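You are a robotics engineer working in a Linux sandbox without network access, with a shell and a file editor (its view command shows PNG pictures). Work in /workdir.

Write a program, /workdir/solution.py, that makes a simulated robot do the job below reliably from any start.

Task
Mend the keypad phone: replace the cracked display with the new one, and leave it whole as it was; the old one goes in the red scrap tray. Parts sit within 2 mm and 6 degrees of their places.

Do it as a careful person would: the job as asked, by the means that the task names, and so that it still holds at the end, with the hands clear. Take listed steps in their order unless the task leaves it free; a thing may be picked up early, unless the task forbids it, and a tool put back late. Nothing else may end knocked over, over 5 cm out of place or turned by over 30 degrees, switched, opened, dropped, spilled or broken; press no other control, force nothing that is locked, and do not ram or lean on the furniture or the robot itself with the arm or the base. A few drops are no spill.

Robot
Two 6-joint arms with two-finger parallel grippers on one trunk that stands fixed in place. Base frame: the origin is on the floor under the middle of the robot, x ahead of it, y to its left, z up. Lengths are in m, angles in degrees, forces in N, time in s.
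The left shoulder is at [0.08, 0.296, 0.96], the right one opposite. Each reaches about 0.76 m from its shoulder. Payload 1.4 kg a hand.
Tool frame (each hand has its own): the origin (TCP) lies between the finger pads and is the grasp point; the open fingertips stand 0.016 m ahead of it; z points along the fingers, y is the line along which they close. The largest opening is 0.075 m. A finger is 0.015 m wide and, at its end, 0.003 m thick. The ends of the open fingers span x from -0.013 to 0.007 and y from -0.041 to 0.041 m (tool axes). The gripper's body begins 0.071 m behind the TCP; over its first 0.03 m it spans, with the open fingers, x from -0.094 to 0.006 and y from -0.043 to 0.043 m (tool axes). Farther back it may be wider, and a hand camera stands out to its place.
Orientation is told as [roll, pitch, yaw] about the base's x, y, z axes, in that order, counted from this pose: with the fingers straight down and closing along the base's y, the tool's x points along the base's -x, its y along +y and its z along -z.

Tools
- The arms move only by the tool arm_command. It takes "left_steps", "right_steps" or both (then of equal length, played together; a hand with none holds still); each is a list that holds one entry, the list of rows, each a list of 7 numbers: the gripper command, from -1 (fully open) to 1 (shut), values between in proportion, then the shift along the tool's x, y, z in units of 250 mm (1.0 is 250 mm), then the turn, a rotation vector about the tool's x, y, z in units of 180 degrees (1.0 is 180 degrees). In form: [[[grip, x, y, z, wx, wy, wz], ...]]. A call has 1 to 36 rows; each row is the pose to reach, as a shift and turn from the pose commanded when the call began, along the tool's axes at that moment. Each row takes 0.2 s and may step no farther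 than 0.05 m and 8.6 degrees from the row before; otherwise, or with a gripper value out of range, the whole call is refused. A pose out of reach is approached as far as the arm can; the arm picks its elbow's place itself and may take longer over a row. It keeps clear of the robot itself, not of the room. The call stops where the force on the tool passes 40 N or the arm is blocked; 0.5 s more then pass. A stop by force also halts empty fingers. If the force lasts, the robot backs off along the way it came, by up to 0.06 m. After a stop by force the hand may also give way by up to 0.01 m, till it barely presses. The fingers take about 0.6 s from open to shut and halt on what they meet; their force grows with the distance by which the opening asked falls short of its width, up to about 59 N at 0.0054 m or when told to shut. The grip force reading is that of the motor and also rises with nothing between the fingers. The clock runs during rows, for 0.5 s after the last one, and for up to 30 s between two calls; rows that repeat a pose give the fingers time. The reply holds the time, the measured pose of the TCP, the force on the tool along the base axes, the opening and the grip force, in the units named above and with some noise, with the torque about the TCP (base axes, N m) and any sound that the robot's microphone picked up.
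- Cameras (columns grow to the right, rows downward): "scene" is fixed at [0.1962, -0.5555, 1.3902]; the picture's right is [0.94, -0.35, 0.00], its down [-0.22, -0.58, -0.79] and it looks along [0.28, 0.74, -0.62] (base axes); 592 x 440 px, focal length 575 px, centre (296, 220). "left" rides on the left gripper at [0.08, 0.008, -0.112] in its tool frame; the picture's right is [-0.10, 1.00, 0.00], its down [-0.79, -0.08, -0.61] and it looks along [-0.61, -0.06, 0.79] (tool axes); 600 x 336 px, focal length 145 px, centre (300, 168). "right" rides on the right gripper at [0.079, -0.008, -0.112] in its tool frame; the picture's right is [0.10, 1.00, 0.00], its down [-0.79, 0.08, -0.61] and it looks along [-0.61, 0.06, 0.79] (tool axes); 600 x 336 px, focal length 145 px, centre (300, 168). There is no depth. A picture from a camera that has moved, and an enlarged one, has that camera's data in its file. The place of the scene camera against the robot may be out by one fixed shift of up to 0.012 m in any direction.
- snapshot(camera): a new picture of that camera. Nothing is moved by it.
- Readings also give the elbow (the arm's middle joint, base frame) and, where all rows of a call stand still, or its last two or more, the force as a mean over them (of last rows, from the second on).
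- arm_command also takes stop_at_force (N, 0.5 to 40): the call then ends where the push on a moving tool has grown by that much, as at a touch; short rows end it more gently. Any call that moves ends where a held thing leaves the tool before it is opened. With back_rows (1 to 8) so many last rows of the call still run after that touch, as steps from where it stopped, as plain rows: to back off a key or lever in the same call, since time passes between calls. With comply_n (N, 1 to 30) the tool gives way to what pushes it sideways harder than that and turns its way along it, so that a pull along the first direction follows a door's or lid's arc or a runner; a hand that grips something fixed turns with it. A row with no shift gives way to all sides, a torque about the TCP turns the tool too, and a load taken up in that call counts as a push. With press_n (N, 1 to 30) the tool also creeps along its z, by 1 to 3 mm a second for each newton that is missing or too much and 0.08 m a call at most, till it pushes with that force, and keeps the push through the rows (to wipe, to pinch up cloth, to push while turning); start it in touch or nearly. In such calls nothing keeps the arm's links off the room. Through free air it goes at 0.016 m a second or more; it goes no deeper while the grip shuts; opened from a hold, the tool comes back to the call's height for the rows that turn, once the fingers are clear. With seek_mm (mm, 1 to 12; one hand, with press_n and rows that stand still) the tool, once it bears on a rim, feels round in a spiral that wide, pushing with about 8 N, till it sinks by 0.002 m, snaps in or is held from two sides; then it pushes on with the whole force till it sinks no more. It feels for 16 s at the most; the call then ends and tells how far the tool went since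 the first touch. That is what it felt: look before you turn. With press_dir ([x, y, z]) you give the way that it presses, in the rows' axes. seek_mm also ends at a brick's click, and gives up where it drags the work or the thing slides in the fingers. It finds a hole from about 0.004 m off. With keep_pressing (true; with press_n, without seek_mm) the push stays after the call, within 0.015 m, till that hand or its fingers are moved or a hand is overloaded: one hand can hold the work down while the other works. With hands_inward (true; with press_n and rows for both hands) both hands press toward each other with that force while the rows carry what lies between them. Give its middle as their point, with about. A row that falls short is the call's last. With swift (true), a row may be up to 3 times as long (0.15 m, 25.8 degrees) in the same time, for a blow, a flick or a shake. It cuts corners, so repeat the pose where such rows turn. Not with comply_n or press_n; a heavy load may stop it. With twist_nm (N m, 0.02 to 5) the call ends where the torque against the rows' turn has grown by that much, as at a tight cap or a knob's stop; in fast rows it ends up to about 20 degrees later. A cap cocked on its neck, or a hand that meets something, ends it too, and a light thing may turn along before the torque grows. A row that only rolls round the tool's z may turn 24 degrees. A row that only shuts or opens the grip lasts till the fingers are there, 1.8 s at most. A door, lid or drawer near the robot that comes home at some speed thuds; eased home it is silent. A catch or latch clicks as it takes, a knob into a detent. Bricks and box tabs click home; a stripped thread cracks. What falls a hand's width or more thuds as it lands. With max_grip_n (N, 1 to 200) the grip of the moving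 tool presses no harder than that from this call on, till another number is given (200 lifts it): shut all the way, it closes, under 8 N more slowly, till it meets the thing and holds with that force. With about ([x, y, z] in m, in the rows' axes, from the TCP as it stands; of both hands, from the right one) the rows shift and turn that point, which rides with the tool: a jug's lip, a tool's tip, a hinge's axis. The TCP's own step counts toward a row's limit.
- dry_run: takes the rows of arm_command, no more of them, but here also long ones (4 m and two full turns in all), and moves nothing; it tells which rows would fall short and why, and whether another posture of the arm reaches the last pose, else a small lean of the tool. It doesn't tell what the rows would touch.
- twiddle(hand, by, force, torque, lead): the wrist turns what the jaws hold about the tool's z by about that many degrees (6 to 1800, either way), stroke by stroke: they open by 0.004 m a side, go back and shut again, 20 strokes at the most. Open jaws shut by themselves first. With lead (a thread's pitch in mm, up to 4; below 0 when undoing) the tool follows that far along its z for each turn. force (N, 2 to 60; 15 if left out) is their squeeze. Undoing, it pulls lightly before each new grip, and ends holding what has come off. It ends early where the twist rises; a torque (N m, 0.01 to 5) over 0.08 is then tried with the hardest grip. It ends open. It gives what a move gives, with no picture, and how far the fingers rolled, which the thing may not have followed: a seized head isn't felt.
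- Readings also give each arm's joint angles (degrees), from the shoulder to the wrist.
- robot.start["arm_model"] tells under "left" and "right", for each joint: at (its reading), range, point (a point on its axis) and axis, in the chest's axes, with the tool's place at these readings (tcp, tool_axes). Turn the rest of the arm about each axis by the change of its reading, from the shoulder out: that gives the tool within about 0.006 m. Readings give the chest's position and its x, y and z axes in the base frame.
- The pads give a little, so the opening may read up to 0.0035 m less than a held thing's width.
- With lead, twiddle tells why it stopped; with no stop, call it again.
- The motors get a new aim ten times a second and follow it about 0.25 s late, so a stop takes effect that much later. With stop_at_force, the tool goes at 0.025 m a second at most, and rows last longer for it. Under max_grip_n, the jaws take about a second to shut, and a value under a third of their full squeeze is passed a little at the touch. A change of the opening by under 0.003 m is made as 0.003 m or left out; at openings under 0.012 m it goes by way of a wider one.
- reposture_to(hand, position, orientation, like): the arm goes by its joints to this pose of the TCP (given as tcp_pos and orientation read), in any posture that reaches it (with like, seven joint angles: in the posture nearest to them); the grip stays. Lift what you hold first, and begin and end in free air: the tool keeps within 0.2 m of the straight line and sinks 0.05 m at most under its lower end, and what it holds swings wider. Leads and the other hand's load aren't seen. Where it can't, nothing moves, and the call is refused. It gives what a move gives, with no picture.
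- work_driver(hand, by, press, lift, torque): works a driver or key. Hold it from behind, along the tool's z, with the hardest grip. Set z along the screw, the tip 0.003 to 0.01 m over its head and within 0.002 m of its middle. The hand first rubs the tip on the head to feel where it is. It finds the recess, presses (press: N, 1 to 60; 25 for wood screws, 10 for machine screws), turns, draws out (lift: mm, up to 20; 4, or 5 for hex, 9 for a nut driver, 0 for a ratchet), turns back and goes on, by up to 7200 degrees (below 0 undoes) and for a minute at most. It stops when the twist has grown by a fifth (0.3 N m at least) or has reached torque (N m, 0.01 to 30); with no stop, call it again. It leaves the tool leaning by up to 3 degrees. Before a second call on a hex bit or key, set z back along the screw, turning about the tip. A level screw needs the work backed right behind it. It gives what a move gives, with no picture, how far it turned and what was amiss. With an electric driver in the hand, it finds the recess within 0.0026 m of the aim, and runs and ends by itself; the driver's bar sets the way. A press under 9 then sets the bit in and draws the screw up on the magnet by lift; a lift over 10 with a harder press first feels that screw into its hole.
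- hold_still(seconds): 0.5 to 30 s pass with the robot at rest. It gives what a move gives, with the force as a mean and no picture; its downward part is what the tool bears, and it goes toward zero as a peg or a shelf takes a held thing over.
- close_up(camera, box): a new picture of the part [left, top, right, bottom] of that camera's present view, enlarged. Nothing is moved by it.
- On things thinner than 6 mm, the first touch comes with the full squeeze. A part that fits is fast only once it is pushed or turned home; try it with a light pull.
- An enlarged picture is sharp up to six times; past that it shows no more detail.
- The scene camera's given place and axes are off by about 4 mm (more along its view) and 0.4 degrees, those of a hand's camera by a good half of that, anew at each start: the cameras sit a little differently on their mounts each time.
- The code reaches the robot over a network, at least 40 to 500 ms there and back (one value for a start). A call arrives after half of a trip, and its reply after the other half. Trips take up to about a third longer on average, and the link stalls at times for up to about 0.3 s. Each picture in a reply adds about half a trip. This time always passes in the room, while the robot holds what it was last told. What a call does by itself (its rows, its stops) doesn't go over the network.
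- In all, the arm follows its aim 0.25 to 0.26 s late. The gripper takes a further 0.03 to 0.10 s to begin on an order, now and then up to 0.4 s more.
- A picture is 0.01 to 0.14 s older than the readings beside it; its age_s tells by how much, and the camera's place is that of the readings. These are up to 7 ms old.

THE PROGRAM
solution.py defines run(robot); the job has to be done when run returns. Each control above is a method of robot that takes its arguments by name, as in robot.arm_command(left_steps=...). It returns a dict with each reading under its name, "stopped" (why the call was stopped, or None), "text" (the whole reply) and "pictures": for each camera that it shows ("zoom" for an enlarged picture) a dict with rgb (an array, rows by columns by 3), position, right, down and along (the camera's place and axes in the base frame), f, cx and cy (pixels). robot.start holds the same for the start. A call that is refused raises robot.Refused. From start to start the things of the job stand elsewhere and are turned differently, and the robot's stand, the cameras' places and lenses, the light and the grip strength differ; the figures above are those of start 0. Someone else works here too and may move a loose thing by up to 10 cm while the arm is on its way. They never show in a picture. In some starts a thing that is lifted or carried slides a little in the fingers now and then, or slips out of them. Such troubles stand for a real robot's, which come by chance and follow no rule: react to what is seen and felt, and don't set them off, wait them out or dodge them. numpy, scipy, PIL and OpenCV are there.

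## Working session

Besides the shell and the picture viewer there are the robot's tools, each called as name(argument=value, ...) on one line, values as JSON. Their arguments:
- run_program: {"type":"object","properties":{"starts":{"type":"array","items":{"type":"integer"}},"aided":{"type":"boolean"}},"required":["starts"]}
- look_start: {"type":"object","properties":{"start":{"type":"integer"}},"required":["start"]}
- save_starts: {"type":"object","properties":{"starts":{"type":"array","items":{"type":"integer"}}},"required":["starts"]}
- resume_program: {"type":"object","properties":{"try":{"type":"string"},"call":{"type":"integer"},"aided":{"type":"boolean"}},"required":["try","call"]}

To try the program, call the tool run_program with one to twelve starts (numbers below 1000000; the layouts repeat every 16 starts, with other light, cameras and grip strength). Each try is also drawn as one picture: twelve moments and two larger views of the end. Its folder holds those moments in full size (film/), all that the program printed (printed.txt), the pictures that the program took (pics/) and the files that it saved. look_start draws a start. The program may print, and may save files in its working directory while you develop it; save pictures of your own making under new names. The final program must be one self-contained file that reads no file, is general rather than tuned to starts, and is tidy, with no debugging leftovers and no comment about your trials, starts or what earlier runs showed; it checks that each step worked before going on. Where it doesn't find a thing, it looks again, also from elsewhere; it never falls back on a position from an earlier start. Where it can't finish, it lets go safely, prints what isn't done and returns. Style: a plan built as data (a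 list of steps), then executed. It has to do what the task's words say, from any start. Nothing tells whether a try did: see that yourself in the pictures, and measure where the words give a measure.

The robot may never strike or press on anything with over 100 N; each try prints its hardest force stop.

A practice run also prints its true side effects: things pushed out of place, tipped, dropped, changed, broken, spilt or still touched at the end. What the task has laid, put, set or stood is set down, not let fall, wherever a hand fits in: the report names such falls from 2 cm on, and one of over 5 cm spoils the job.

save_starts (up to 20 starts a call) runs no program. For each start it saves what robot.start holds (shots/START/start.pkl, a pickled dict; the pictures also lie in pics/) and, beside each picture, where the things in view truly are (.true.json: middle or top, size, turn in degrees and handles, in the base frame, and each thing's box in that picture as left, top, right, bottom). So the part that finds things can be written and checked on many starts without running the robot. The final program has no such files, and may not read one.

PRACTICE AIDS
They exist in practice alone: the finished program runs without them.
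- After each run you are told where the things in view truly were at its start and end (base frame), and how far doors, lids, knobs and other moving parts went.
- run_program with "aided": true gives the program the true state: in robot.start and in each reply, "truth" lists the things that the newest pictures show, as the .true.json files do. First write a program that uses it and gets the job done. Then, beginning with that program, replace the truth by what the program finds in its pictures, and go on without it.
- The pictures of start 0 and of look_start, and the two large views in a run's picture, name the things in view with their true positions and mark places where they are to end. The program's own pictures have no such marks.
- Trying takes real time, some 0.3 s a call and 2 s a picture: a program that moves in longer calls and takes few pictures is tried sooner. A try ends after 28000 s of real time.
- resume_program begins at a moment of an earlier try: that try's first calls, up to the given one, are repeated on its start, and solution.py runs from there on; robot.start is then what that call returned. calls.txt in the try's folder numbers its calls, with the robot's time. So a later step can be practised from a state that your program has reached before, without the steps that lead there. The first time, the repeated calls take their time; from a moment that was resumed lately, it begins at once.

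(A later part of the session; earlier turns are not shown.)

```bash
cd /workdir && sed -n 521,910p src/d_job.py; cat dev.py; cat x8.py
```

```text
        print('  spot', thing.name, self.easiest(ways, best[1])[1].side, F(twist(best[1])), F(best[0]))  #dev
        return best[1]

    # ---- moving

    def travel(self, goal, opening=None):
        """Go to a pose, clear of everything on the bench."""
        arm = self.arm
        points = np.vstack([HAND, TIPS[:3, 3] if self.held is None else apply(self.grasp, self.held.corners)])

        def cleared(pose):
            return raised(pose, max(0, CLEAR - apply(pose, points)[:, 2].min()))

        here = arm.tool()
        way = [cleared(here), cleared(goal), goal]
        for pose, last, pace in zip(way, [here] + way, (15, 30, 15)):
            if np.abs(gap(last, pose)).max() > 3:
                self.checked(arm.move(pose, pace))
            if opening is not None:
                arm.opening = opening

    def checked(self, stopped):
        thing = self.held
        if thing is not None and self.arm.width < thing.width - 4.5:
            thing.pose, thing.askew = self.arm.tool() @ self.grasp, True
            self.held, self.lost = None, thing
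            raise Trouble('the %s slipped out of the fingers' % thing.name)
        if stopped:
            raise Trouble('the arm was stopped')

    def come_down(self, goal, look, limits):
        """Lower the hand to a pose till its fingertips are seen to be there. Tells if they got near.

        Moving fingers shake the joints loose, so open ones are closed a little before the look.
        """
        arm, opening, trim = self.arm, self.arm.opening, np.zeros(3)
        for attempt in range(7):
            if attempt:
                arm.opening = opening
                self.checked(arm.move(raised(frame(trim) @ goal(), 8), 6))
            aim = goal()
            self.checked(arm.move(frame(trim) @ aim, 3))
            if self.held is None:
                arm.opening = opening - 8
                arm.ease(.45)
            miss = gap(aim @ TIPS, arm.tool() @ TIPS)
            print('     try', F(miss))  #dev
            trim = np.clip(trim - .3 * miss[:3], -2, 2)
            if (np.abs(miss) < 1.5 * np.array(limits)).all():
                look()
                miss = gap(goal() @ TIPS, arm.tool() @ TIPS)
                print('     at ', F(miss), round(self.quality, 2))  #dev
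                if (np.abs(miss) < limits).all():
                    break
        return np.abs(miss[:3]).max() < 4

    def rest(self, arm):
        """Take an arm out of the way, to its own side."""
        if (arm.tool() @ TIPS)[2, 3] < CLEAR + 20:
            arm.move(raised(arm.tool(), 40))
        shoulder = arm.chain.points[0]
        arm.move(arm.base() @ hand_pose((270, shoulder[1] * 1.2, 930)))

    def use(self, arm):
        if arm is not self.arm:
            self.rest(self.arm)
            if not arm.calibrated:
                arm.state[12:16] = self.arm.state[12:16]
            self.arm = arm
            arm.settle()
            self.take_bearings()

    def pick(self, thing, tool):
        """Grip a part and lift it."""
        arm, depth = self.arm, thing.height - thing.hold
        self.travel(raised(thing.pose @ tool, 45), thing.opening)
        self.locate(thing)
        self.checked(arm.move(raised(thing.pose @ tool, 14), 10))
        self.locate(thing)
        limits = (2, 2, np.clip(.35 * depth, .5, 1.2), 2, 2, 2)
        if not self.come_down(lambda: thing.pose @ tool, lambda: self.locate(thing), limits):
            thing.shunned.append(tool)
            raise Trouble('the fingers could not get round the %s' % thing.name)
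        arm.sounds = ''
        arm.grip(0, rows=7, max_grip_n=thing.squeeze)
        miss = gap(thing.pose @ tool @ TIPS, arm.tool() @ TIPS)
        print('   grip', F(arm.width), F(miss))  #dev
        if not -3.5 < arm.width - thing.width < 1.2 or miss[2] > .7 * depth:
            if arm.width > thing.width + 1.2 and miss[2] > -.5:
                thing.hold += .4
            arm.grip(thing.opening)
            raise Trouble('the fingers missed the %s' % thing.name)
        self.held, self.grasp = thing, inv(tool) @ frame(-(inv(thing.pose)[:3, :3] @ miss[:3]) * [1, 0, 1])
        seated, aim, height = thing.seated, arm.aim, arm.tool()[2, 3]
        forces = []  #dev
        for lift in range(6, 85, 5):
            self.checked(arm.send([raised(aim, lift)] * 2))
            forces.append(arm.force[2])  #dev
            if arm.tool()[2, 3] > height + 4:
                break
        print('   pull', F(min(forces)), lift, arm.sounds)  #dev
        self.travel(raised(thing.pose @ tool, CLEAR - thing.pose[2, 3]))
        self.inspect_held()
        if seated:
            self.watch_seat(self.things['body'])
            if self.quality < .7: print('   BODY?', round(self.quality, 2))  #dev

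    def let_go(self):
        arm, thing = self.arm, self.held
        arm.ease(.6)
        thing.pose, self.held = arm.tool() @ self.grasp, None
        arm.grip(thing.opening)
        self.checked(arm.move(raised(arm.tool(), 25), 6))

    def set_down(self, place):
        """Lower the held thing till it bears on what is under it, and let it go."""
        arm, thing = self.arm, self.held
        self.travel(raised(place @ inv(self.grasp), CLEAR - place[2, 3]))
        self.inspect_held()
        self.checked(arm.move(raised(place @ inv(self.grasp), 20 if quarters(place) else 12), 10))
        if place[2, 2] < 0:
            self.watch_jig(place, thing)
            self.come_down(lambda: raised(place @ inv(self.grasp), 10), lambda: self.watch_jig(place, thing),
                           (1, 2, 2, 2, 2, 2))
        goal = place @ inv(self.grasp)
        self.checked(arm.move(raised(goal, -2), 3))
        for _ in range(6):
            height = arm.tool()[2, 3]
            self.checked(arm.send([raised(arm.aim, -depth) for depth in (2.5, 5, 7.5)]))
            if height - arm.tool()[2, 3] < 2.5:
                break
        print('   down', _, F(gap(goal, arm.tool())), F(arm.force))  #dev
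        self.let_go()
        thing.askew = place[2, 2] < .99
        if thing.askew:
            self.lost = thing
            self.search(thing, thing.pose[:3, 3], 60)
        else:
            thing.pose = flat(*thing.pose[:2, 3], place[2, 3], heading(thing.pose))
            self.locate(thing)

    def offer(self, feel):
        """Lower the held part lightly onto its seat. Tells if it has dropped in."""
        arm, thing = self.arm, self.held
        self.checked(arm.move(raised(thing.seat @ inv(self.grasp), thing.rim + 10), 6))
        self.watch_seat(thing)
        out = thing.seat[:2, 3] - arm.shoulder()
        hover = frame(np.r_[-.4 * out / np.linalg.norm(out), thing.rim + 2.5]) @ thing.seat
        if not self.come_down(lambda: hover @ inv(self.grasp), lambda: self.watch_seat(thing),
                              (.8, .8, 2, 1, 1, 1)):
            return False
        if feel:
            arm.press(8, 3, seek_mm=2)
            self.checked(None)
        else:
            self.checked(arm.send([raised(arm.aim, -depth) for depth in np.arange(3, thing.rim + 17, 3)]))
        self.watch_seat(thing)
        miss = gap(thing.seat, thing.pose)
        print('   offered', F(miss), round(self.quality, 2), round(self.hquality, 2), F(arm.force[2]))  #dev
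        propped = max(0, thing.rim - (inv(self.grasp) @ TIPS)[2, 3])    # by fingertips on the rim
        return (np.abs(miss[:3]) < ((1.3, 1.3, 2.6) if thing.snaps else (.95, .95, 1.4 + propped))).all()

    def insert(self):
        """Put the held part into its seat."""
        arm, thing = self.arm, self.held
        self.travel(raised(thing.seat @ inv(self.grasp), CLEAR - thing.seat[2, 3] + 3))
        self.watch_seat(thing)
        arm.sounds, forces = '', [22, 30, 30]
        for attempt in range(8):
            dropped_in = self.offer(feel=attempt == 5)
            if dropped_in and thing.snaps and 'snap' not in arm.sounds:
                before = self.grasp  #dev
                arm.press(forces.pop(0), 22)
                self.checked(None)
                self.watch_seat(thing)
                print('   pressed', F(gap(thing.seat, thing.pose)), 'slip', F(twist(inv(before) @ self.grasp)))  #dev
            home = 'snap' in arm.sounds if thing.snaps else dropped_in
            if home or not forces:
                break
        if not home:
            thing.refusals += 1
            raise Trouble('the %s would not go into its seat' % thing.name)
        self.let_go()
        if thing.snaps:
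            thing.pose = thing.seat
        thing.askew = not (thing.snaps and self.is_home(thing))
        if thing.askew:
            thing.pose = thing.pose.copy()
            self.locate(thing)
        if not thing.seated:
            raise Trouble('the %s did not go home' % thing.name)

    def take(self, thing, goal):
        """Get a part into a hand that can carry it to a pose."""
        cost, arm, tool = self.easiest(self.ways_to_carry(thing), goal)
        if arm is None:
            raise Trouble('the %s is out of reach' % thing.name)
        if thing is not self.held:
            print('  carry', thing.name, arm.side, F(twist(tool @ DOWN)[3:]), F(cost))  #dev
            self.use(arm)
            self.pick(thing, tool)

    def park(self, thing, goal=None, pitches=(0,)):
        spot = self.spot_for(thing, goal, pitches)
        self.take(thing, spot)
        self.set_down(spot)

    def fetch(self, thing, goal):
        """Get a part ready to go to a pose, by way of the table if need be."""
        if not self.direct(thing, goal):
            self.park(thing, goal)
        self.take(thing, goal)

    def prop_up(self, thing):
        """Lean a part that lies on its face steeply on an end block of the jig."""
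        foot = frame((thing.corners[:, 0].max(), 0, -thing.height))
        places = [flat(0, 0, 0, end) @ frame((77.2, 0, 8), (0, -106, 0)) @ foot for end in (0, 180)]
        ways = self.ways_to_carry(thing)
        place = min(places, key=lambda place: self.easiest(ways, place)[0])
        self.take(thing, place)
        self.set_down(place)

    def rescue(self, thing):
        """Lay a part on the table that has toppled, or that the fingers can take only crosswise."""
        for _ in range(4):
            if thing is not self.held:
                if thing.askew and 'display' in thing.name:
                    self.choose_sides(thing)
                elif thing.turned:
                    thing.turn()
                if 'cracked' in thing.name and abs(quarters(thing.pose)) == 2:
                    thing.turn_over()
            if not (thing.turned or quarters(thing.pose)):
                return
            if thing is not self.held:
                self.spots.pop(thing.name, None)
            if abs(quarters(thing.pose)) == 2:
                self.prop_up(thing)
            else:
                pitch = quarters(thing.pose) * (50 if 'display' in thing.name else 20)
                self.park(thing, pitches={-pitch, pitch})
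        raise Trouble('the %s could not be laid down' % thing.name)

    def recover(self):
        """Get the hand up and away from whatever went wrong, and find what has gone astray."""
        arm = self.arm
        arm.settle()
        if self.held is None and arm.opening == 0:
            arm.grip(min(WIDE_OPEN, arm.width + 15))
        if (arm.tool() @ TIPS)[2, 3] < CLEAR + 20:
            self.travel(raised(arm.tool(), 15))
        if self.lost is not None:
            self.search(self.lost, self.lost.pose[:3, 3], 130)
        for thing in self.things.values():
            if thing.askew or thing.turned:
                self.rescue(thing)

    # ---- the steps of the plan

    def find_phone(self):
        """Search the table for the phone, and move the arm's frame to its jig."""
        arm, phone = self.arm, self.assembly(*self.seated())
        self.rest(self.arms[1])
        for x, y in ((430, 100), (480, -80), (480, 280), (330, 100)):
            if not self.gaze_at(np.array([x, y, TABLE_HEIGHTS[0]]), 340):
                continue
            picture, start = self.snapshot(), copy.deepcopy((arm.state, arm.doubt))
            for height in TABLE_HEIGHTS:
                for pose in sightings(picture, arm.view(), phone, height, (200, 700, y - 300, y + 300),
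                                      range(0, 360, 15), count=3, grain=3):
                    arm.state[12:16] = np.r_[inv(pose)[:3, 3], heading(inv(pose))]
                    arm.doubt[12:16, 12:16] = np.diag([100, 100, 10, 10]) ** 2
                    if self.see_jig(arm.look(1.2 * corners(phone)), 20, least=.7):
                        return
                    arm.state, arm.doubt = copy.deepcopy(start)
        raise Trouble('the phone was not found')

    def find(self, name, *beside):
        """Find a thing near another one, or in a direction from it."""
        anchor, *shift = beside
        self.search(self.things[name], self.things[anchor].pose[:2, 3] + shift, 150)

    def make_room(self):
        """Keep a spot on the table for every part that will have to be put down."""
        self.map_table()
        self.arms[1].state[12:16] = self.arm.state[12:16]
        old, new = self.things['cracked display'], self.things['new display']
        for thing, goal in ((old, self.place_in_tray(old)), (new, new.seat)):
            if not self.direct(thing, goal):
                self.spot_for(thing, goal)
        for name in ('cover', 'bottom guard', 'keypad', 'top guard', 'retainer'):
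            self.spot_for(self.things[name])

    def take_off(self, name):
        thing = self.things[name]
        if thing is self.held or thing.seated or thing.askew:
            self.park(thing)

    def scrap(self, name):
        thing, tray = self.things[name], self.things['tray']
        if not self.in_tray(thing):
            self.fetch(thing, self.place_in_tray(thing))
            self.travel(raised(self.place_in_tray(thing), CLEAR - 4) @ inv(self.grasp))
            self.locate(tray)
            self.set_down(self.place_in_tray(thing))
        if not self.in_tray(thing):
            raise Trouble('the %s did not end up in the tray' % name)
        self.spots.pop(name, None)

    def put_on(self, name, *over):
        """Seat a part. If it has refused, begin afresh; if it did so twice, also with the one below."""
        thing = self.things[name]
        if thing is self.held and thing.refusals:
            self.take_off(name)
        for below in over:
            if thing.refusals == 2 or not self.things[below].seated:
                self.fetch(self.things[below], self.things[below].seat)
                self.insert()
        if not thing.seated:
            self.fetch(thing, thing.seat)
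            self.insert()
        self.spots.pop(name, None)

    def check(self, *names):
        self.take_bearings()
        for name in names:
            if not self.is_home(self.things[name]):
                raise Trouble('the %s does not show in its seat' % name)

    def finish(self):
        self.rest(self.arm)

    def give_up(self):
        """Put down what is held and take the hand away, as far as that can be done."""
        for action in (self.arm.settle, lambda: self.held and self.set_down(self.spot_for(self.held)),
                       lambda: self.rest(self.arm)):
            try:
                action()
            except (Trouble, self.robot.Refused) as trouble:
                print('While giving up:', trouble)


PLAN = [
    ('find_phone',),
    ('take_bearings',),
    ('find', 'board', 'jig', -170, -40),
    ('find', 'new display', 'board', 0, 0),
    ('find', 'tray', 'jig', 280, 0),
    ('make_room',),
    ('take_off', 'top guard'),
    ('take_off', 'bottom guard'),
    ('take_off', 'cover'),
    ('take_off', 'keypad'),
    ('take_off', 'retainer'),
    ('scrap', 'cracked display'),
    ('put_on', 'new display'),
    ('put_on', 'retainer', 'new display'),
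    ('put_on', 'keypad'),
    ('put_on', 'cover', 'keypad'),
    ('put_on', 'top guard'),
    ('put_on', 'bottom guard'),
    ('check', 'cover', 'keypad', 'top guard', 'bottom guard'),
    ('finish',),
]


def run(robot):
    robot = Log(robot)  #dev
    bench = Bench(robot)
    try:
        for number, (action, *names) in enumerate(PLAN):
            for attempt in range(10):
                print(action, *names, robot.n, robot.last['clock'], round(time.process_time()))  #dev
                try:
                    if attempt:
                        bench.recover()
                    getattr(bench, action)(*names)
                    break
                except (Trouble, robot.Refused) as trouble:
                    print('TROUBLE', robot.n, trouble)
            else:
                bench.give_up()
                print('Not done:', '; '.join(' '.join(map(str, step[:2])) for step in PLAN[number:]))
                return
    finally:
        robot.save()  #dev
import pickle, time
np.set_printoptions(suppress=True, linewidth=200, precision=2)
class Log:
    def __init__(s, robot): s.r = robot; s.start = robot.start; s.log = []; s.Refused = robot.Refused; s.last = robot.start; s.n = 0
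    def __getattr__(s, n):
        f = getattr(s.r, n)
        def g(**kw):
            r = f(**kw); s.log.append((n, kw, r)); s.n += 1
            if 'clock' in r: s.last = r
            return r
        return g
    def note(s, *x): s.log.append(('note', tuple(dict(vars(v)) if isinstance(v, Fit) else copy.deepcopy(v) for v in x), None))
    def save(s): pickle.dump((s.start, s.log), open('log.pkl', 'wb'))
def F(v): return ' '.join(f'{x:5.1f}' for x in np.atleast_1d(v))

import builtins
_lines = []
def print(*a):
    line = ' '.join(str(x) for x in a); _lines.append(line)
    if line.startswith(('TROUBLE', 'Not', 'finish', 'Done')): builtins.print(line)
def _save(s):
    open('dev.txt', 'w').write('\n'.join(_lines) + '\n')
    for n, kw, r in s.log:
        for p in (r or {}).get('pictures', {}).values():
            if isinstance(p.get('rgb'), np.ndarray): p.pop('rgb')
    pickle.dump((s.start, s.log), open('log.pkl', 'wb'))
Log.save = _save
def run(robot):
    robot, b = resumed(robot)
    b.lost=b.things['top guard']
    try:
        for action,*names in PLAN[-4:-3]:
            for attempt in range(4):
                print(action,*names,robot.n)
                try:
                    b.recover();getattr(b,action)(*names);break
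                except (Trouble, robot.Refused) as t: print('TROUBLE', robot.n, t)
    finally: robot.save()
```

```bash
cd /workdir && cat src/b_models.py src/c_arm.py
```

```text
# ---------------------------------------------------------------- the things

BOTH = (-1, 1)
TABLE = [Solid((-900, 900, -900, 900), -5, 0, 'table', edges='')]
BACKDROP = [([Solid((-5000, 5000, -5000, 5000), 1000, 1001, 'backdrop', edges='')], np.eye(4))]


def centred(x, y):
    return -x, x, -y, y


def jig_model():
    solids = [Solid(centred(88, 43), 0, 8, 'plate', [6] * 4, edges='t'),
              Solid((-30, 30, -41.5, -34), 8, 8.05, 'unknown', edges=''),
              Solid(centred(55, 16), 8, 20.6, 'unknown', edges='')]
    for s in BOTH:
        solids += [Solid((s * 28, s * 40, t * 27.6, t * 33.5), 8, 23.8, 'orange') for t in BOTH]
        solids += [Solid((s * 67, s * 72.5, -13, 13), 8, 23.8, 'orange'),
                   Solid((s * 65.1, s * 67, -13, 13), 8, 23.8, 'unknown', edges='')]
    return solids


def body_model():
    solids = [Solid(centred(65, 26), 0, 8.4, 'black', [7] * 4),
              Solid(centred(60.2, 22.15), 8, 8.42, 'circuit', edges='t'),
              Solid((9.1, 48.2, -19.1, 19.1), 8.4, 10, 'ivory', edges='t'),
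              Solid((-58.6, -51.6, -7.4, 7.4), 8.4, 12, 'plate', side='unknown', edges='t'),
              Solid((48.3, 49.6, -19.3, 19.3), 8.4, 11.5, 'black', top=(49.4, 49.6, -19.3, 19.3))]
    for s in BOTH:
        solids += [Solid((-43.35, -4.65, s * 16.85, s * 18), 8.4, 10.2, 'ivory',
                         top=(-43.35, -4.65, s * 17.25, s * 18)),
                   Solid((s * 19.35 - 24, s * 20.5 - 24, -16.85, 16.85), 8.4, 10.2, 'ivory',
                         top=(s * 19.75 - 24, s * 20.5 - 24, -16.85, 16.85)),
                   Solid((1.7, 48.3, s * 19.3, s * 20.6), 8.4, 11.5, 'black',
                         top=(1.7, 48.3, s * 20.4, s * 20.6))]
    return solids


def display_model():
    return [Solid(centred(19, 16.5), 0, 5, 'ivory'),
            Solid(centred(17.5, 15), 4.9, 5.02, 'glass', edges='t')]


def retainer_model():
    solids = [Solid((22.2, 31.3, -10, 10), 0, 1.6, 'steel', edges='t')]
    for s in BOTH:
        solids += [Solid((-22.2, 22.2, s * 15.15, s * 19.7), 6, 7, 'steel', edges='t'),
                   Solid((s * 17.1, s * 22.2, -15.15, 15.15), 6, 7, 'steel', edges='t'),
                   Solid((-22.2, 22.2, s * 18.7, s * 19.7), 0, 6, 'unknown', edges=''),
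                   Solid((s * 21.2, s * 22.2, -19.7, 19.7), 0, 6, 'unknown', edges='')]
    return solids


def keypad_model():
    solids = [Solid(centred(23, 19), 0, 1.6, 'grey'), Solid(centred(21, 17), 1.6, 9.2, 'black')]
    for row, x in enumerate(np.arange(-2, 3) * 8.34):
        for y, paint in zip((-11.15, 0, 11.15), ['white'] * 3 if row else ['green', 'white', 'red']):
            solids.append(Solid((x - 3.72, x + 3.72, y - 5.12, y + 5.12), 9.2, 9.22, paint, edges='t'))
    return solids


def cover_model():
    low, high = 7.6, 9.2
    solids = [Solid((-6.5, 2.8, -26, 26), low, high, 'blue', top=(-6.5, 2.8, -25, 25))]
    for s, end, radii in ((-1, -42.5, (0, 7, 7, 0)), (1, 47.3, (7, 0, 0, 7))):
        solids += [Solid((end + s * 2, s * 65, -26, 26), 0, low, 'blue', radii),
                   Solid((end, s * 65, -26, 26), low, high, 'blue', radii, (end, s * 64, -25, 25)),
                   Solid((-44.5, 49.3, s * 24, s * 26), 0, low, 'blue')]
        for x0, x1, y in ((-42.5, -6.5, 15.5), (2.8, 47.3, 17.75)):
            solids.append(Solid((x0, x1, s * y, s * 26), low, high, 'blue', top=(x0, x1, s * y, s * 25)))
    return solids


def guard_model():
    return ([Solid(centred(4.5, 29.1), 11.6, 13.3, 'yellow'),
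             Solid(centred(4.5, 29.1), 13.3, 13.6, 'yellow', top=centred(4.2, 28.8))]
            + [Solid((-4.5, 4.5, s * 26.3, s * 29.1), 0, 11.6, 'yellow') for s in BOTH])


def tray_model():
    solids = [Solid(centred(55, 45), 0, 4, 'red', edges='')]
    for s in BOTH:
        solids += [Solid((-54, 54, s * 45, s * 50), 0, 22, 'red', edges='tb'),
                   Solid((s * 55, s * 60, -44, 44), 0, 22, 'red', edges='tb')]
        solids += [Solid((s * 54, s * 60, t * 44, t * 50), 0, 22, 'unknown', edges='') for t in BOTH]
    return solids


def board_model():
    return [Solid(centred(45, 40), 0, 3, 'teal'), Solid(centred(16, 13.5), 3, 13, 'teal', edges='')]


def finger_model(opening):
    sections = [(16, -4, 7, 0, 2.75), (1.8, -16.9, 7, 0, 5.26),
                (-11.5, -24.4, 7.1, 0, 7.55), (-45, -44.5, 7.2, .3, 21.4)]
    solids = []
    for s in BOTH:
        cuts = [(z, (x0, x1, s * (opening / 2 + y0), s * (opening / 2 + y1)))
                for z, x0, x1, y0, y1 in sections]
        solids += [Solid(box, z0, z1, 'finger', top=top, edges='tv')
                   for (z1, top), (z0, box) in zip(cuts, cuts[1:])]
    return solids


# ---------------------------------------------------------------- the arms

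JOINTS = [0, 1, 3, 4, 5, 6]                       # the readings that belong to real joints
DOWN = np.diag([-1., 1., -1., 1.])                # the tool with its fingers straight down
TIPS = frame((1.5, 0, 16))                        # the middle of the fingertips in the tool frame
HAND = np.array([[-94, y, -71] for y in (-43, -14, 14, 43)] + [[95, 0, -112]])    # its outermost points
KNUCKLES = np.array([[x, y, z] for x, z in ((-30, -12), (-45, -28), (-62, -45))
                     for y in range(-50, 51, 25)])                    # the backs of the fingers
WIDE_OPEN = 75.
LAGS = np.array([[-.3, -1.05, -.5, -.45, -.4, -.25],    # what friction keeps from each joint after
                 [-.17, -.9, -.5, -.17, -.27, -.2],     # a long and a short move back,
                 [.17, .8, .15, .17, .27, .2],          # and a short and a long move forth
                 [.23, .85, .3, .4, .4, .25]])


def hand_pose(tips, turn=0, tilt=0):
    """The tool with its fingertips at a point, turned about the vertical and leaning back."""
    return frame(tips, (0, 0, turn)) @ DOWN @ frame(turn=(0, -tilt, 0)) @ inv(TIPS)


def read_pose(reply, side):
    pose = frame(np.array(reply[side + '_tcp_pos']) * 1000)
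    pose[:3, :3] = Rotation.from_euler('xyz', reply[side + '_orientation'], degrees=True).as_matrix()
    return pose @ DOWN


def steps_between(a, b):
    """The way from pose a to pose b in steps that a row may take."""
    span = twist(inv(a) @ b)
    count = int(max(np.linalg.norm(span[:3]) / 45, np.linalg.norm(span[3:]) / 8)) + 1
    return [a @ frame(span[:3] * k / count, span[3:] * k / count) for k in range(1, count + 1)]


class Chain:
    """An arm's kinematics in the robot's base frame."""

    def __init__(self, start, side):
        model = start['arm_model'][side]
        chest = np.array([0, 0, start['chest position'][2]])
        self.at, self.limits = np.array(model['at'])[JOINTS], np.array(model['range'])[JOINTS]
        self.points = (np.array(model['point'])[JOINTS] + chest) * 1000
        self.axes = np.array(model['axis'])[JOINTS]
        self.axes /= np.linalg.norm(self.axes, axis=1)[:, None]
        self.tool = frame((np.array(model['tcp']) + chest) * 1000)
        self.tool[:3, :3] = Rotation.from_matrix(np.array(model['tool_axes']).T).as_matrix()

    def motion(self, angles):
        """The tool's pose, and how it changes with each joint."""
        turns = Rotation.from_rotvec(self.axes * (angles - self.at)[:, None], degrees=True)
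        link, axes, points = np.eye(4), [], []
        for axis, point, turn in zip(self.axes, self.points, turns.as_matrix()):
            axes.append(link[:3, :3] @ axis)
            points.append(apply(link, point))
            link[:3, :3] = link[:3, :3] @ turn
            link[:3, 3] = points[-1] - link[:3, :3] @ point
        pose = link @ self.tool
        return pose, np.c_[np.radians(np.cross(axes, pose[:3, 3] - points)), axes].T

    def pose(self, angles):
        return self.motion(angles)[0]

    def solve(self, goal, angles):
        """The joint angles nearest to those given that reach a pose, and whether they do."""
        angles, scale = np.array(angles, float), np.array([1, 1, 1, 3, 3, 3])
        for _ in range(30):
            pose, effect = self.motion(angles)
            miss, effect = gap(pose, goal) * scale, effect * scale[:, None]
            if np.abs(miss).max() < 1e-3:
                return angles, True
            move = np.linalg.solve(effect.T @ effect + 1e-3 * np.eye(6), effect.T @ miss)
            angles += move * min(1, 30 / np.abs(move).max())
        return angles, False


class Arm:
    """One arm, with a Kalman filter that learns from its camera where the hand truly is.

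    The filter's state: six joint offsets, six backlashes, and the robot's place (x, y, z, yaw).
    """

    def __init__(self, robot, side):
        self.robot, self.side = robot, side
        self.chain = Chain(robot.start, side)
        self.angles, self.slack = self.chain.at.copy(), np.zeros(6)
        self.state = np.r_[np.zeros(6), .15, np.zeros(9)]
        self.doubt = np.diag(np.r_[1, 2, 3, 3, 2, 2, np.full(6, .07), 15, 15, 10, 2] ** 2)
        self.take(robot.start)
        self.aim, self.opening = read_pose(robot.start, side), WIDE_OPEN
        self.lens = Picture(robot.start['pictures'][side])
        self.eye = inv(self.aim) @ self.lens.pose
        self.calibrated, self.sounds = False, ''

    def take(self, reply):
        """Take in a reply's readings."""
        self.width = reply[self.side + '_grip_width'] * 1000
        self.force = np.array(reply[self.side + '_force'])
        angles = np.array(reply[self.side + '_joint angles'])[JOINTS]
        pose, effect = self.chain.motion(angles)
        angles += np.linalg.solve(effect.T @ effect + np.eye(6),
                                  effect.T @ gap(pose, read_pose(reply, self.side)))
        change, self.angles = angles - self.angles, angles
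        self.slack = np.clip(self.slack - change / .15, -1, 1)
        change = np.abs(change)
        self.doubt[:6, :6] += np.diag(.04 ** 2 * np.minimum(1, change / .3) + .03 ** 2 * change)

    def base(self, state=None):
        return flat(*(self.state if state is None else state)[12:16])

    def shoulder(self):
        return apply(self.base(), self.chain.points[0])[:2]

    def tool(self, state=None):
        state = self.state if state is None else state
        return self.base(state) @ self.chain.pose(self.angles + state[:6] + state[6:12] * self.slack)

    def view(self):
        """The jig frame as the camera sees it."""
        return inv(self.tool() @ self.eye)

    def correct(self, fit, place, loose=False):
        """Learn from the fit of a thing at a place; a loose thing's place is corrected with it."""
        def placed(state):
            return place @ flat(state[16], state[17], 0, state[18])

        def miss(state):
            return twist(inv(self.tool(state) @ self.eye @ fit.pose) @ placed(state))

        state = before = np.r_[self.state, 0, 0, 0]
        doubt = np.diag(np.r_[np.zeros(16), np.full(3, 1e4 * loose)])
        doubt[:16, :16] = self.doubt
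        noise = np.linalg.inv(fit.certainty) + .05 ** 2 * np.eye(6)
        for _ in range(3):
            error = miss(state)
            effect = np.array([(miss(state + d) - error) / .01 for d in .01 * np.eye(19)]).T
            gain = doubt @ effect.T @ np.linalg.inv(effect @ doubt @ effect.T + noise)
            state = before - gain @ (error + effect @ (before - state))
        self.state, self.doubt = state[:16], (doubt - gain @ effect @ doubt)[:16, :16]
        return placed(state)

    def angles_for(self, goal):
        """The readings at which the tool truly has this pose, or None if it is out of reach."""
        goal = inv(self.base()) @ goal
        out = goal[:2, 3] - self.chain.points[0, :2]
        sense = np.sign(self.chain.axes[0, 2])
        swing = sense * np.degrees(np.arctan2(out[1], out[0]))
        roll = (swing - sense * heading(goal @ DOWN) + 180) % 360 - 180
        angles, solved = self.chain.solve(goal, [swing, 50, 75, 50, 90, roll])
        angles[5] = (angles[5] + 180) % 360 - 180
        angles -= self.state[:6]
        low, high = self.chain.limits.T
        if solved and (angles > low + 2).all() and (angles < high - 2).all() and angles[2] > 26:
            backlash = self.state[6:12]
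            change = angles - backlash * self.slack - self.angles
            return angles - backlash * np.clip(self.slack - change / .05, -1, 1)
        return None

    def look(self, points, zoom=(2.4, 6)):
        """A close-up round these points of the jig frame."""
        size = self.lens.size
        pixels = self.lens.project(apply(self.view(), points))
        half = size / 2 / np.clip((size / (np.ptp(pixels, axis=0) + 10)).min(), *zoom)
        middle = np.clip((pixels.min(0) + pixels.max(0)) / 2, half, size - half)
        box = [int(round(value)) for value in np.r_[middle - half, middle + half]]
        return Picture(self.robot.close_up(camera=self.side, box=box)['pictures']['zoom'])

    def send(self, aims, **options):
        """Play poses of the base frame as rows. Gives the reason if the robot stopped them."""
        aims = [step for a, b in zip([self.aim] + aims, aims) for step in steps_between(a, b)]
        for first in range(0, len(aims), 36):
            moves = [twist(inv(self.aim) @ aim) for aim in aims[first:first + 36]]
            rows = [np.r_[1 - 2 * self.opening / WIDE_OPEN, move[:3] / 250, move[3:] / 180].tolist()
                    for move in moves]
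            reply = self.robot.arm_command(**{self.side + '_steps': [rows]}, **options)
            before, aimed = self.angles, self.chain.solve(self.aim, self.angles)[0]  #dev
            self.take(reply)
            self.aim = aims[first + len(rows) - 1]
            self.robot.note('send', self.side, before, aimed, self.angles, self.chain.solve(self.aim, self.angles)[0], len(rows), options, self.width, self.force)  #dev
            self.sounds += str(reply.get('heard', ''))
            if reply['stopped']:
                self.aim = read_pose(reply, self.side)
                print('    stopped:', reply['stopped'][:110])  #dev
                return reply['stopped']
        return None

    def move(self, goal, pace=30., **options):
        """Go straight to a pose at `pace` mm a row, making up for each joint's friction."""
        angles = self.angles_for(goal)
        if angles is None:
            raise Trouble('a pose is out of reach')
        aimed = self.chain.solve(self.aim, self.angles)[0]
        change = angles - self.angles
        moving = np.abs(change) > .06
        lag = [np.interp(part, (-1, -.06, .06, 1), lags) for part, lags in zip(change, LAGS.T)]
        lag = np.where(moving, lag, aimed - self.angles)
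        first, last = self.angles + lag, self.angles + lag + change * moving
        if np.abs(change).max() > 8:
            first = aimed
        ends = [self.chain.pose(first), self.chain.pose(last)]
        count = max(np.linalg.norm(gap(*ends)[:3]) / pace, np.abs(change).max() / 6)
        shares = np.linspace(0, 1, int(np.ceil(max(1.25 * count, 2))) + 1)
        aims = []
        for share in shares - .035 * np.sin(2 * np.pi * shares):
            aims.append(self.chain.pose(first + share * (last - first)))
            aims[-1][2, 3] = (1 - share) * ends[0][2, 3] + share * ends[1][2, 3]
        return self.send(aims, **options)

    def settle(self):
        """Drop the push that a press or a stop has left on, and know the aim anew."""
        pose = self.chain.pose(self.angles + LAGS.mean(0))
        orientation = Rotation.from_matrix((pose @ DOWN)[:3, :3]).as_euler('xyz', degrees=True)
        self.take(self.robot.reposture_to(hand=self.side, position=(pose[:3, 3] / 1000).tolist(),
                                          orientation=orientation.tolist(),
                                          like=np.insert(self.angles, 2, 0).tolist()))
        self.aim = pose

    def ease(self, share):
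        """Take back a share of the downward push, so that the hand neither sinks on nor jumps."""
        push = max(0, gap(self.aim, self.chain.pose(self.angles))[2])
        self.send([raised(self.aim, push * share * k / 4) for k in range(1, 5)])

    def press(self, force, rows, **options):
        """Push straight down; the force builds up while the rows last."""
        down = (self.aim[:3, :3].T @ [0, 0, -1]).tolist()
        self.send([self.aim] * rows, press_n=force, press_dir=down, **options)
        print('    press', force, rows, F(self.force), self.sounds)  #dev
        self.settle()

    def grip(self, opening, rows=4, **options):
        self.opening = opening
        return self.send([self.aim] * rows, **options)
```

```bash
cd /workdir && cat src/a_vision.py
```

```text
"""Replace the cracked display of the keypad phone.

Lengths are in mm and angles in degrees. Poses are 4 x 4 matrices in the frame of the repair jig:
its origin is on the table under the middle of the phone, x points to the keypad and z up.
Things are located by fitting solid models to the colour borders in the hand cameras' pictures.
"""
import copy
import itertools

import cv2
import numpy as np
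from scipy.spatial.transform import Rotation


class Trouble(Exception):
    """A step did not go as planned."""


# ---------------------------------------------------------------- geometry

def frame(shift=(0, 0, 0), turn=(0, 0, 0)):
    pose = np.eye(4)
    pose[:3, :3] = Rotation.from_rotvec(turn, degrees=True).as_matrix()
    pose[:3, 3] = shift
    return pose


def inv(pose):
    return np.linalg.inv(pose)


def apply(pose, points):
    return points @ pose[:3, :3].T + pose[:3, 3]


def twist(pose):
    return np.r_[pose[:3, 3], Rotation.from_matrix(pose[:3, :3]).as_rotvec(degrees=True)]


def gap(a, b):
    """Shift and turn from pose a to pose b, along the axes that both are given in."""
    turn = Rotation.from_matrix(b[:3, :3] @ a[:3, :3].T).as_rotvec(degrees=True)
    return np.r_[b[:3, 3] - a[:3, 3], turn]


def raised(pose, height):
    return frame((0, 0, height)) @ pose


def heading(pose):
    return np.degrees(np.arctan2(pose[1, 0], pose[0, 0]))


def quarters(pose):
    """By how many quarter turns about its y a thing has toppled."""
    return round(np.arctan2(-pose[2, 0], pose[2, 2]) / (np.pi / 2))


def flat(x, y, z, yaw=0):
    return frame((x, y, z), (0, 0, yaw))


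# ---------------------------------------------------------------- solid models

COLOURS = dict(  # red, green, blue, how far the log brightness may vary, and if unusual, the hue
    table=(150, 120, 85, .3), plate=(180, 185, 195, .25), plate_side=(115, 105, 100, .4),
    orange=(170, 80, 45, .25), orange_side=(105, 42, 18, .3), black=(42, 43, 45, .3),
    blue=(48, 68, 125, .35), yellow=(175, 130, 20, .35), white=(200, 202, 205, .25),
    red=(180, 55, 48, .3), red_side=(135, 33, 28, .3), green=(60, 145, 80, .3),
    glass=(30, 34, 42, .5), teal=(10, 135, 180, .3), finger=(52, 51, 50, .3),
    circuit=(50, 90, 72, .4), ivory=(200, 202, 190, .25), steel=(135, 143, 155, .45),
    steel_side=(100, 92, 78, .5), grey=(150, 153, 157, .35), backdrop=(150, 145, 135, .3, .5),
    unknown=(110, 110, 110, 9))
PAINTS = list(COLOURS)


def shade(rgb):
    """Log brightness, and two log colour ratios that shadows hardly change."""
    r, g, b = np.moveaxis(np.log(np.asarray(rgb, np.float32) + 20), -1, 0)
    return np.stack([(r + g + b) / 3, r - g, b - g], -1)


SHADES = shade([COLOURS[name][:3] for name in PAINTS])
SPREADS = np.array([np.diag(np.r_[colour[3], np.resize(colour[4:] or .035, 2)]) ** 2 + np.outer(hue, hue)
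                    for colour, hue in zip(COLOURS.values(), SHADES * [0, .25, .25])])


def outline(box, z, radii):
    (x0, x1), (y0, y1) = sorted(box[:2]), sorted(box[2:])
    points = []
    for k, (x, y, dx, dy) in enumerate([(x1, y1, -1, -1), (x0, y1, 1, -1),
                                        (x0, y0, 1, 1), (x1, y0, -1, 1)]):
        for a in np.radians(90 * k + np.linspace(0, 90, 5 if radii[k] else 1)):
            points.append([x + radii[k] * (dx + np.cos(a)), y + radii[k] * (dy + np.sin(a)), z])
    return np.array(points)


class Solid:
    """A block over the box (x0, x1, y0, y1) that may taper to another box at its top.

    `edges` names those that are looked for: t(op), b(ottom) and v(ertical).
    """

    def __init__(self, box, z0, z1, paint, radii=(0, 0, 0, 0), top=None, side=None, edges='tbv'):
        low, high = outline(box, z0, radii), outline(top or box, z1, radii)
        normals = np.cross(np.roll(low, -1, 0) - low, high - low)
        normals /= np.linalg.norm(normals, axis=1)[:, None]
        self.planes = np.vstack([[0, 0, 1, -z1], [0, 0, -1, z0],
                                 np.c_[normals, -(normals * low).sum(1)]])
        ends = dict(t=(high, np.roll(high, -1, 0)), b=(low, np.roll(low, -1, 0)), v=(low, high))
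        self.edges = np.concatenate([np.zeros((0, 2, 3))] + [np.stack(ends[k], 1) for k in edges])
        side = side or (paint + '_side' if paint + '_side' in COLOURS else paint)
        self.paints = np.array([PAINTS.index(paint)] + [PAINTS.index(side)] * (len(low) + 1))
        self.corners = np.vstack([low, high])

    def moved(self, pose):
        other = copy.copy(self)
        other.corners, other.edges = apply(pose, self.corners), apply(pose, self.edges)
        other.planes = self.planes @ inv(pose)
        return other


def corners(solids):
    return np.vstack([solid.corners for solid in solids])


def cast(scene, rays):
    """Depth and paint where the rays meet a scene of (solids, pose in the camera) pairs."""
    depth = np.full(len(rays), np.inf)
    paint = np.full(len(rays), PAINTS.index('unknown'))
    for solids, pose in scene:
        origin, ways = inv(pose)[:3, 3], rays @ pose[:3, :3]
        for solid in solids:
            seen = apply(pose, solid.corners)
            near = np.arange(len(rays))
            if seen[:, 2].min() > 1:
                span = seen[:, :2] / seen[:, 2:]
                near = near[((rays[:, :2] >= span.min(0)) & (rays[:, :2] <= span.max(0))).all(1)]
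            slope = ways[near] @ solid.planes[:, :3].T + 1e-12
            reach = -(solid.planes[:, :3] @ origin + solid.planes[:, 3]) / slope
            entries = np.where(slope < 0, reach, -np.inf)
            entry, leave = entries.max(1), np.where(slope > 0, reach, np.inf).min(1)
            hit = (entry <= leave) & (entry > 0) & (entry < depth[near])
            depth[near[hit]] = entry[hit]
            paint[near[hit]] = solid.paints[entries.argmax(1)[hit]]
    return depth, paint


# ---------------------------------------------------------------- seeing

class Picture:
    def __init__(self, data):
        self.rgb = data['rgb']  #dev
        self.smooth = cv2.GaussianBlur(data['rgb'].astype(np.float32), (0, 0), .7)
        self.size = np.array(self.smooth.shape[1::-1])
        self.focal, self.centre = data['f'], np.array([data['cx'], data['cy']]) - .5
        self.pose = frame(np.array(data['position']) * 1000)
        axes = np.array([data['right'], data['down'], data['along']]).T
        self.pose[:3, :3] = Rotation.from_matrix(axes).as_matrix()

    def project(self, points):
        return self.centre + self.focal * points[..., :2] / np.maximum(points[..., 2:], 10)

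    def rays(self, pixels):
        return np.c_[(pixels - self.centre) / self.focal, np.ones(len(pixels))]

    def holds(self, pixels):
        return ((pixels > 3) & (pixels < self.size - 4)).all(-1)

    def sample(self, pixels):
        pixels = pixels.astype(np.float32)
        return cv2.remap(self.smooth, pixels[..., 0], pixels[..., 1], cv2.INTER_LINEAR,
                         borderMode=cv2.BORDER_REPLICATE)


class Borders:
    """Points on a model's edges at which a change of colour should show in the picture."""

    def __init__(self, picture, solids, pose, others, spacing=5):
        self.picture = picture
        edges = np.concatenate([solid.edges for solid in solids])
        ends = picture.project(apply(pose, edges))
        counts = np.minimum(np.linalg.norm(ends[:, 1] - ends[:, 0], axis=1) / spacing + .5, 150)
        counts = counts.astype(int)
        edges = np.repeat(edges, counts, axis=0)
        shares = np.concatenate([(np.arange(n) + .5) / max(n, 1) for n in counts])
        self.ways = edges[:, 1] - edges[:, 0]
        self.points = edges[:, 0] + self.ways * shares[:, None]
        pixels, normals = self.in_picture(pose)
        beside = pixels + np.array([-2, -.05, .05, 2])[:, None, None] * normals
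        depth, paint = cast([(solids, pose)] + others, picture.rays(beside.reshape(-1, 2)))
        depth, paint = depth.reshape(4, -1), paint.reshape(4, -1)
        step = SHADES[paint[3]] - SHADES[paint[0]]
        metric = np.linalg.inv(SPREADS[paint[0]] + SPREADS[paint[3]])
        own_depth = apply(pose, self.points)[:, 2]
        keep = (picture.holds(pixels) & (own_depth > 20) & (depth[1:3].min(0) > own_depth - .4)
                & (paint[0] == paint[1]) & (paint[2] == paint[3])
                & (paint != PAINTS.index('unknown')).all(0)
                & (np.einsum('ni,nij,nj->n', step, metric, step) > 2))
        self.points, self.ways = self.points[keep], self.ways[keep]
        self.step, self.metric = step[keep], metric[keep]
        self.weights = np.einsum('nij,nj->ni', self.metric, self.step)

    def in_picture(self, pose):
        pixels = self.picture.project(apply(pose, self.points))
        along = self.picture.project(apply(pose, self.points + 1e-4 * self.ways)) - pixels
        along /= np.linalg.norm(along, axis=1)[:, None] + 1e-12
        return pixels, np.c_[-along[:, 1], along[:, 0]]

    def match(self, pose, reach):
        """For each point the nearest such change within reach: place, normal and strength."""
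        pixels, normals = self.in_picture(pose)
        offsets = np.arange(-reach - 2, reach + 2.01, .5)
        lines = pixels[:, None] + offsets[:, None] * normals[:, None]
        along = (normals[:, ::-1] * [1, -1])[:, None]
        profile = sum(self.picture.sample(lines + k * along) for k in (-1.5, 0, 1.5)) / 3
        offsets = offsets[4:-4]
        slope = np.linalg.norm(profile[:, 5:-3] - profile[:, 3:-5], axis=2)
        step = shade(profile[:, 8:]) - shade(profile[:, :-8])
        size = (self.weights * self.step).sum(1)[:, None]
        share = np.maximum(np.einsum('ntc,nc->nt', step, self.weights) / size, 0)
        likeness = share * np.sqrt(size / (((step @ self.metric) * step).sum(2) + 1e-6))
        peak = np.zeros_like(slope)
        peak[:, 1:-1] = (slope[:, 1:-1] >= slope[:, :-2]) & (slope[:, 1:-1] > slope[:, 2:])
        score = (peak * np.minimum(share / .4, 1 + .1 * np.minimum(share, 1))
                 * np.clip((likeness - .3) / .4, 0, 1) * np.minimum(slope / 5, 1))
        best = np.clip((score * np.exp(-.5 * (offsets / reach) ** 2)).argmax(1), 1, len(offsets) - 2)
        rows = np.arange(len(best))
        a, b, c = (slope[rows, best + k] for k in (-1, 0, 1))
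        found = offsets[best] + .25 * np.clip((a - c) / np.minimum(a - 2 * b + c, -1e-6), -1, 1)
        strength = np.minimum(score[rows, best], 1)
        return pixels + found[:, None] * normals, normals, strength * (strength > .2)


class Fit:
    """A model's pose in the camera, refined from a guess that is good to about `leeway`.

    `quality` is the share of the expected borders that the picture bears out.
    """

    def __init__(self, picture, solids, guess, others, leeway, reaches=(8, 5, 3, 2, 2)):
        self.pose, self.quality, self.count = guess, 0., 0
        prior = self.certainty = np.diag(np.array(leeway, float) ** -2)
        for reach in reaches:
            borders = Borders(picture, solids, self.pose, others)
            if len(borders.points) < 15:
                self.quality = 0.
                return
            goals, normals, strength = borders.match(self.pose, reach)
            for _ in range(4):
                seen = apply(self.pose, borders.points)
                miss = ((goals - picture.project(seen)) * normals).sum(1)
                push = np.c_[normals, -(normals * seen[:, :2]).sum(1) / seen[:, 2]]
                push = push * (picture.focal / seen[:, 2:]) @ self.pose[:3, :3]
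                effect = np.c_[push, np.radians(np.cross(borders.points, push))]
                weight = strength / (1 + (3 * miss / reach) ** 2) ** 2 / 4
                self.certainty = effect.T @ (effect * weight[:, None]) + prior
                move = np.linalg.solve(self.certainty, effect.T @ (weight * miss)
                                       + prior @ twist(inv(self.pose) @ guess))
                self.pose = self.pose @ frame(move[:3], move[3:])
            borne_out = (strength > 0) & (np.abs(miss) < 1.2)
            self.quality, self.count = borne_out.mean(), borne_out.sum()
            self.points, self.good = borders.points, borne_out  #dev


HUE_FIRST = np.float32([1, 6, 6])


def align(picture, solids, guess, others, span, turn=0):
    """The shift and turn of a guessed pose in its own plane that suits the picture best."""
    borders = Borders(picture, solids, guess, others, spacing=9)
    if len(borders.points) < 8:
        return guess
    blur = max(2, span / 12 * picture.focal / guess[2, 3] / 1.5)
    image = cv2.GaussianBlur(shade(picture.smooth), (0, 0), blur) * HUE_FIRST
    slopes = np.dstack([cv2.Sobel(image, -1, 1, 0), cv2.Sobel(image, -1, 0, 1)]) / 8
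    slopes /= np.linalg.norm(slopes, axis=2, keepdims=True) + .08 / blur
    colour = borders.weights / HUE_FIRST
    colour /= np.linalg.norm(colour, axis=1)[:, None]
    x, y = np.meshgrid(*[np.linspace(-span, span, 25)] * 2)
    shifts = np.c_[x.ravel(), y.ravel(), np.zeros(x.size)]
    best = (-1, guess)
    for yaw in np.linspace(-turn, turn, 2 * int(np.ceil(turn / 2.5)) + 1):
        pose = guess @ flat(0, 0, 0, yaw)
        normals = borders.in_picture(pose)[1]
        wanted = np.c_[normals[:, :1] * colour, normals[:, 1:] * colour].astype(np.float32)
        points = apply(pose, borders.points) + (shifts @ guess[:3, :3].T)[:, None]
        pixels = np.round(picture.project(points)).astype(int)
        inside = picture.holds(pixels)
        pixels[~inside] = 0
        agreement = np.einsum('snc,nc->sn', slopes[pixels[..., 1], pixels[..., 0]], wanted)
        scores = (np.maximum(agreement, 0) ** 2 * inside).mean(1)
        if scores.max() > best[0]:
            best = (scores.max(), guess @ flat(*shifts[scores.argmax()], yaw))
    return best[1]


def from_above(picture, view, box, height, grain):
    """The level plane at that height as a map of shades, its points, and their pixels."""
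    x, y = np.meshgrid(np.arange(box[0], box[1], grain), np.arange(box[2], box[3], grain))
    points = np.dstack([x, y, np.full(x.shape, height)])
    pixels = picture.project(apply(view, points))
    return shade(picture.sample(pixels)), points, pixels


def sightings(picture, view, solids, foot, box, yaws, ground='table', count=3, grain=2.):
    """The upright poses in a box of the table at which the picture looks most like a model."""
    def softened(shades):
        return cv2.GaussianBlur(np.float32(shades * [1, 3, 3]), (0, 0), 1)

    extent = corners(solids)
    top, radius = extent[:, 2].max(), np.linalg.norm(extent[:, :2], axis=1).max() + 6
    slant = inv(view)[:3, 3] - [np.mean(box[:2]), np.mean(box[2:]), foot]
    shear = np.eye(4)
    shear[:2, 2:] = np.outer(slant[:2] / slant[2], [-1, top])
    steps = np.arange(-int(radius / grain), int(radius / grain) + 1) * grain
    wider = np.array(box) + [-radius, radius, -radius, radius]
    image, points, _ = from_above(picture, view, wider, foot + top, grain)
    tint = image - SHADES[PAINTS.index('table')]
    bare = (np.abs(tint) < [.6, .2, .2]).all(2)
    image = softened(image - (np.median(tint[bare], axis=0) if bare.mean() > .1 else 0))
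    found, far = [], frame((0, 0, 5000), (180, 0, 0))
    floor = [Solid(centred(900, 900), -5, 0, ground, edges='')]
    for yaw in yaws:
        seen = [solid.moved(shear @ flat(0, 0, 0, yaw)) for solid in solids]
        size = np.abs(corners(seen)[:, :2]).max(0) + 3
        x, y = np.meshgrid(steps[np.abs(steps) <= size[0]], steps[np.abs(steps) <= size[1]])
        rays = np.c_[x.ravel() / 5000, -y.ravel() / 5000, np.ones(x.size)]
        pattern = softened(SHADES[cast([(seen + floor, far)], rays)[1].reshape(x.shape)])
        contrast = ((pattern - SHADES[PAINTS.index(ground)] * [1, 3, 3]) ** 2).sum()
        scores = 1 - cv2.matchTemplate(image, pattern, cv2.TM_SQDIFF) / contrast
        scores = np.float32(scores)
        for _ in range(count):
            row, column = np.unravel_index(scores.argmax(), scores.shape)
            place = points[row + x.shape[0] // 2, column + x.shape[1] // 2]
            found.append((scores[row, column], flat(place[0], place[1], foot, yaw)))
            cv2.circle(scores, (int(column), int(row)), int(radius / grain / 2), -1, -1)
    chosen = []
    for score, pose in sorted(found, key=lambda entry: -entry[0]):
        apart = all(np.linalg.norm(gap(pose, other)[:2]) > radius / 2 for other in chosen)
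        if score > .2 and apart and len(chosen) < count:
            chosen.append(pose)
            print('     sighting', round(float(score), 2), np.round(pose[:2, 3]), round(heading(pose)))  #dev
    return chosen


def strewn(picture, view, solids, around, slants, others):
    """The best fits of a model near a point, from starts at these slants and heights."""
    leeway, fits, bare = (10, 10, 10, 20, 20, 20), [], others[:1]
    middle = frame(-(corners(solids).min(0) + corners(solids).max(0)) / 2)
    for (pitch, roll, height), yaw in itertools.product(slants, range(0, 360, 30)):
        slant = frame(turn=(roll, pitch, 0)) @ middle
        start = align(picture, [solid.moved(slant) for solid in solids],
                      view @ flat(*around[:2], height, yaw), bare, 24, 15)
        fits.append(Fit(picture, solids, start @ slant, bare, leeway, (12, 8, 4)))
    fits = [Fit(picture, solids, fit.pose, others, leeway, (8, 5, 3, 2, 2))
            for fit in sorted(fits, key=lambda fit: -fit.quality * fit.count)[:8]]
    return sorted(fits, key=lambda fit: -fit.quality * fit.count)
```

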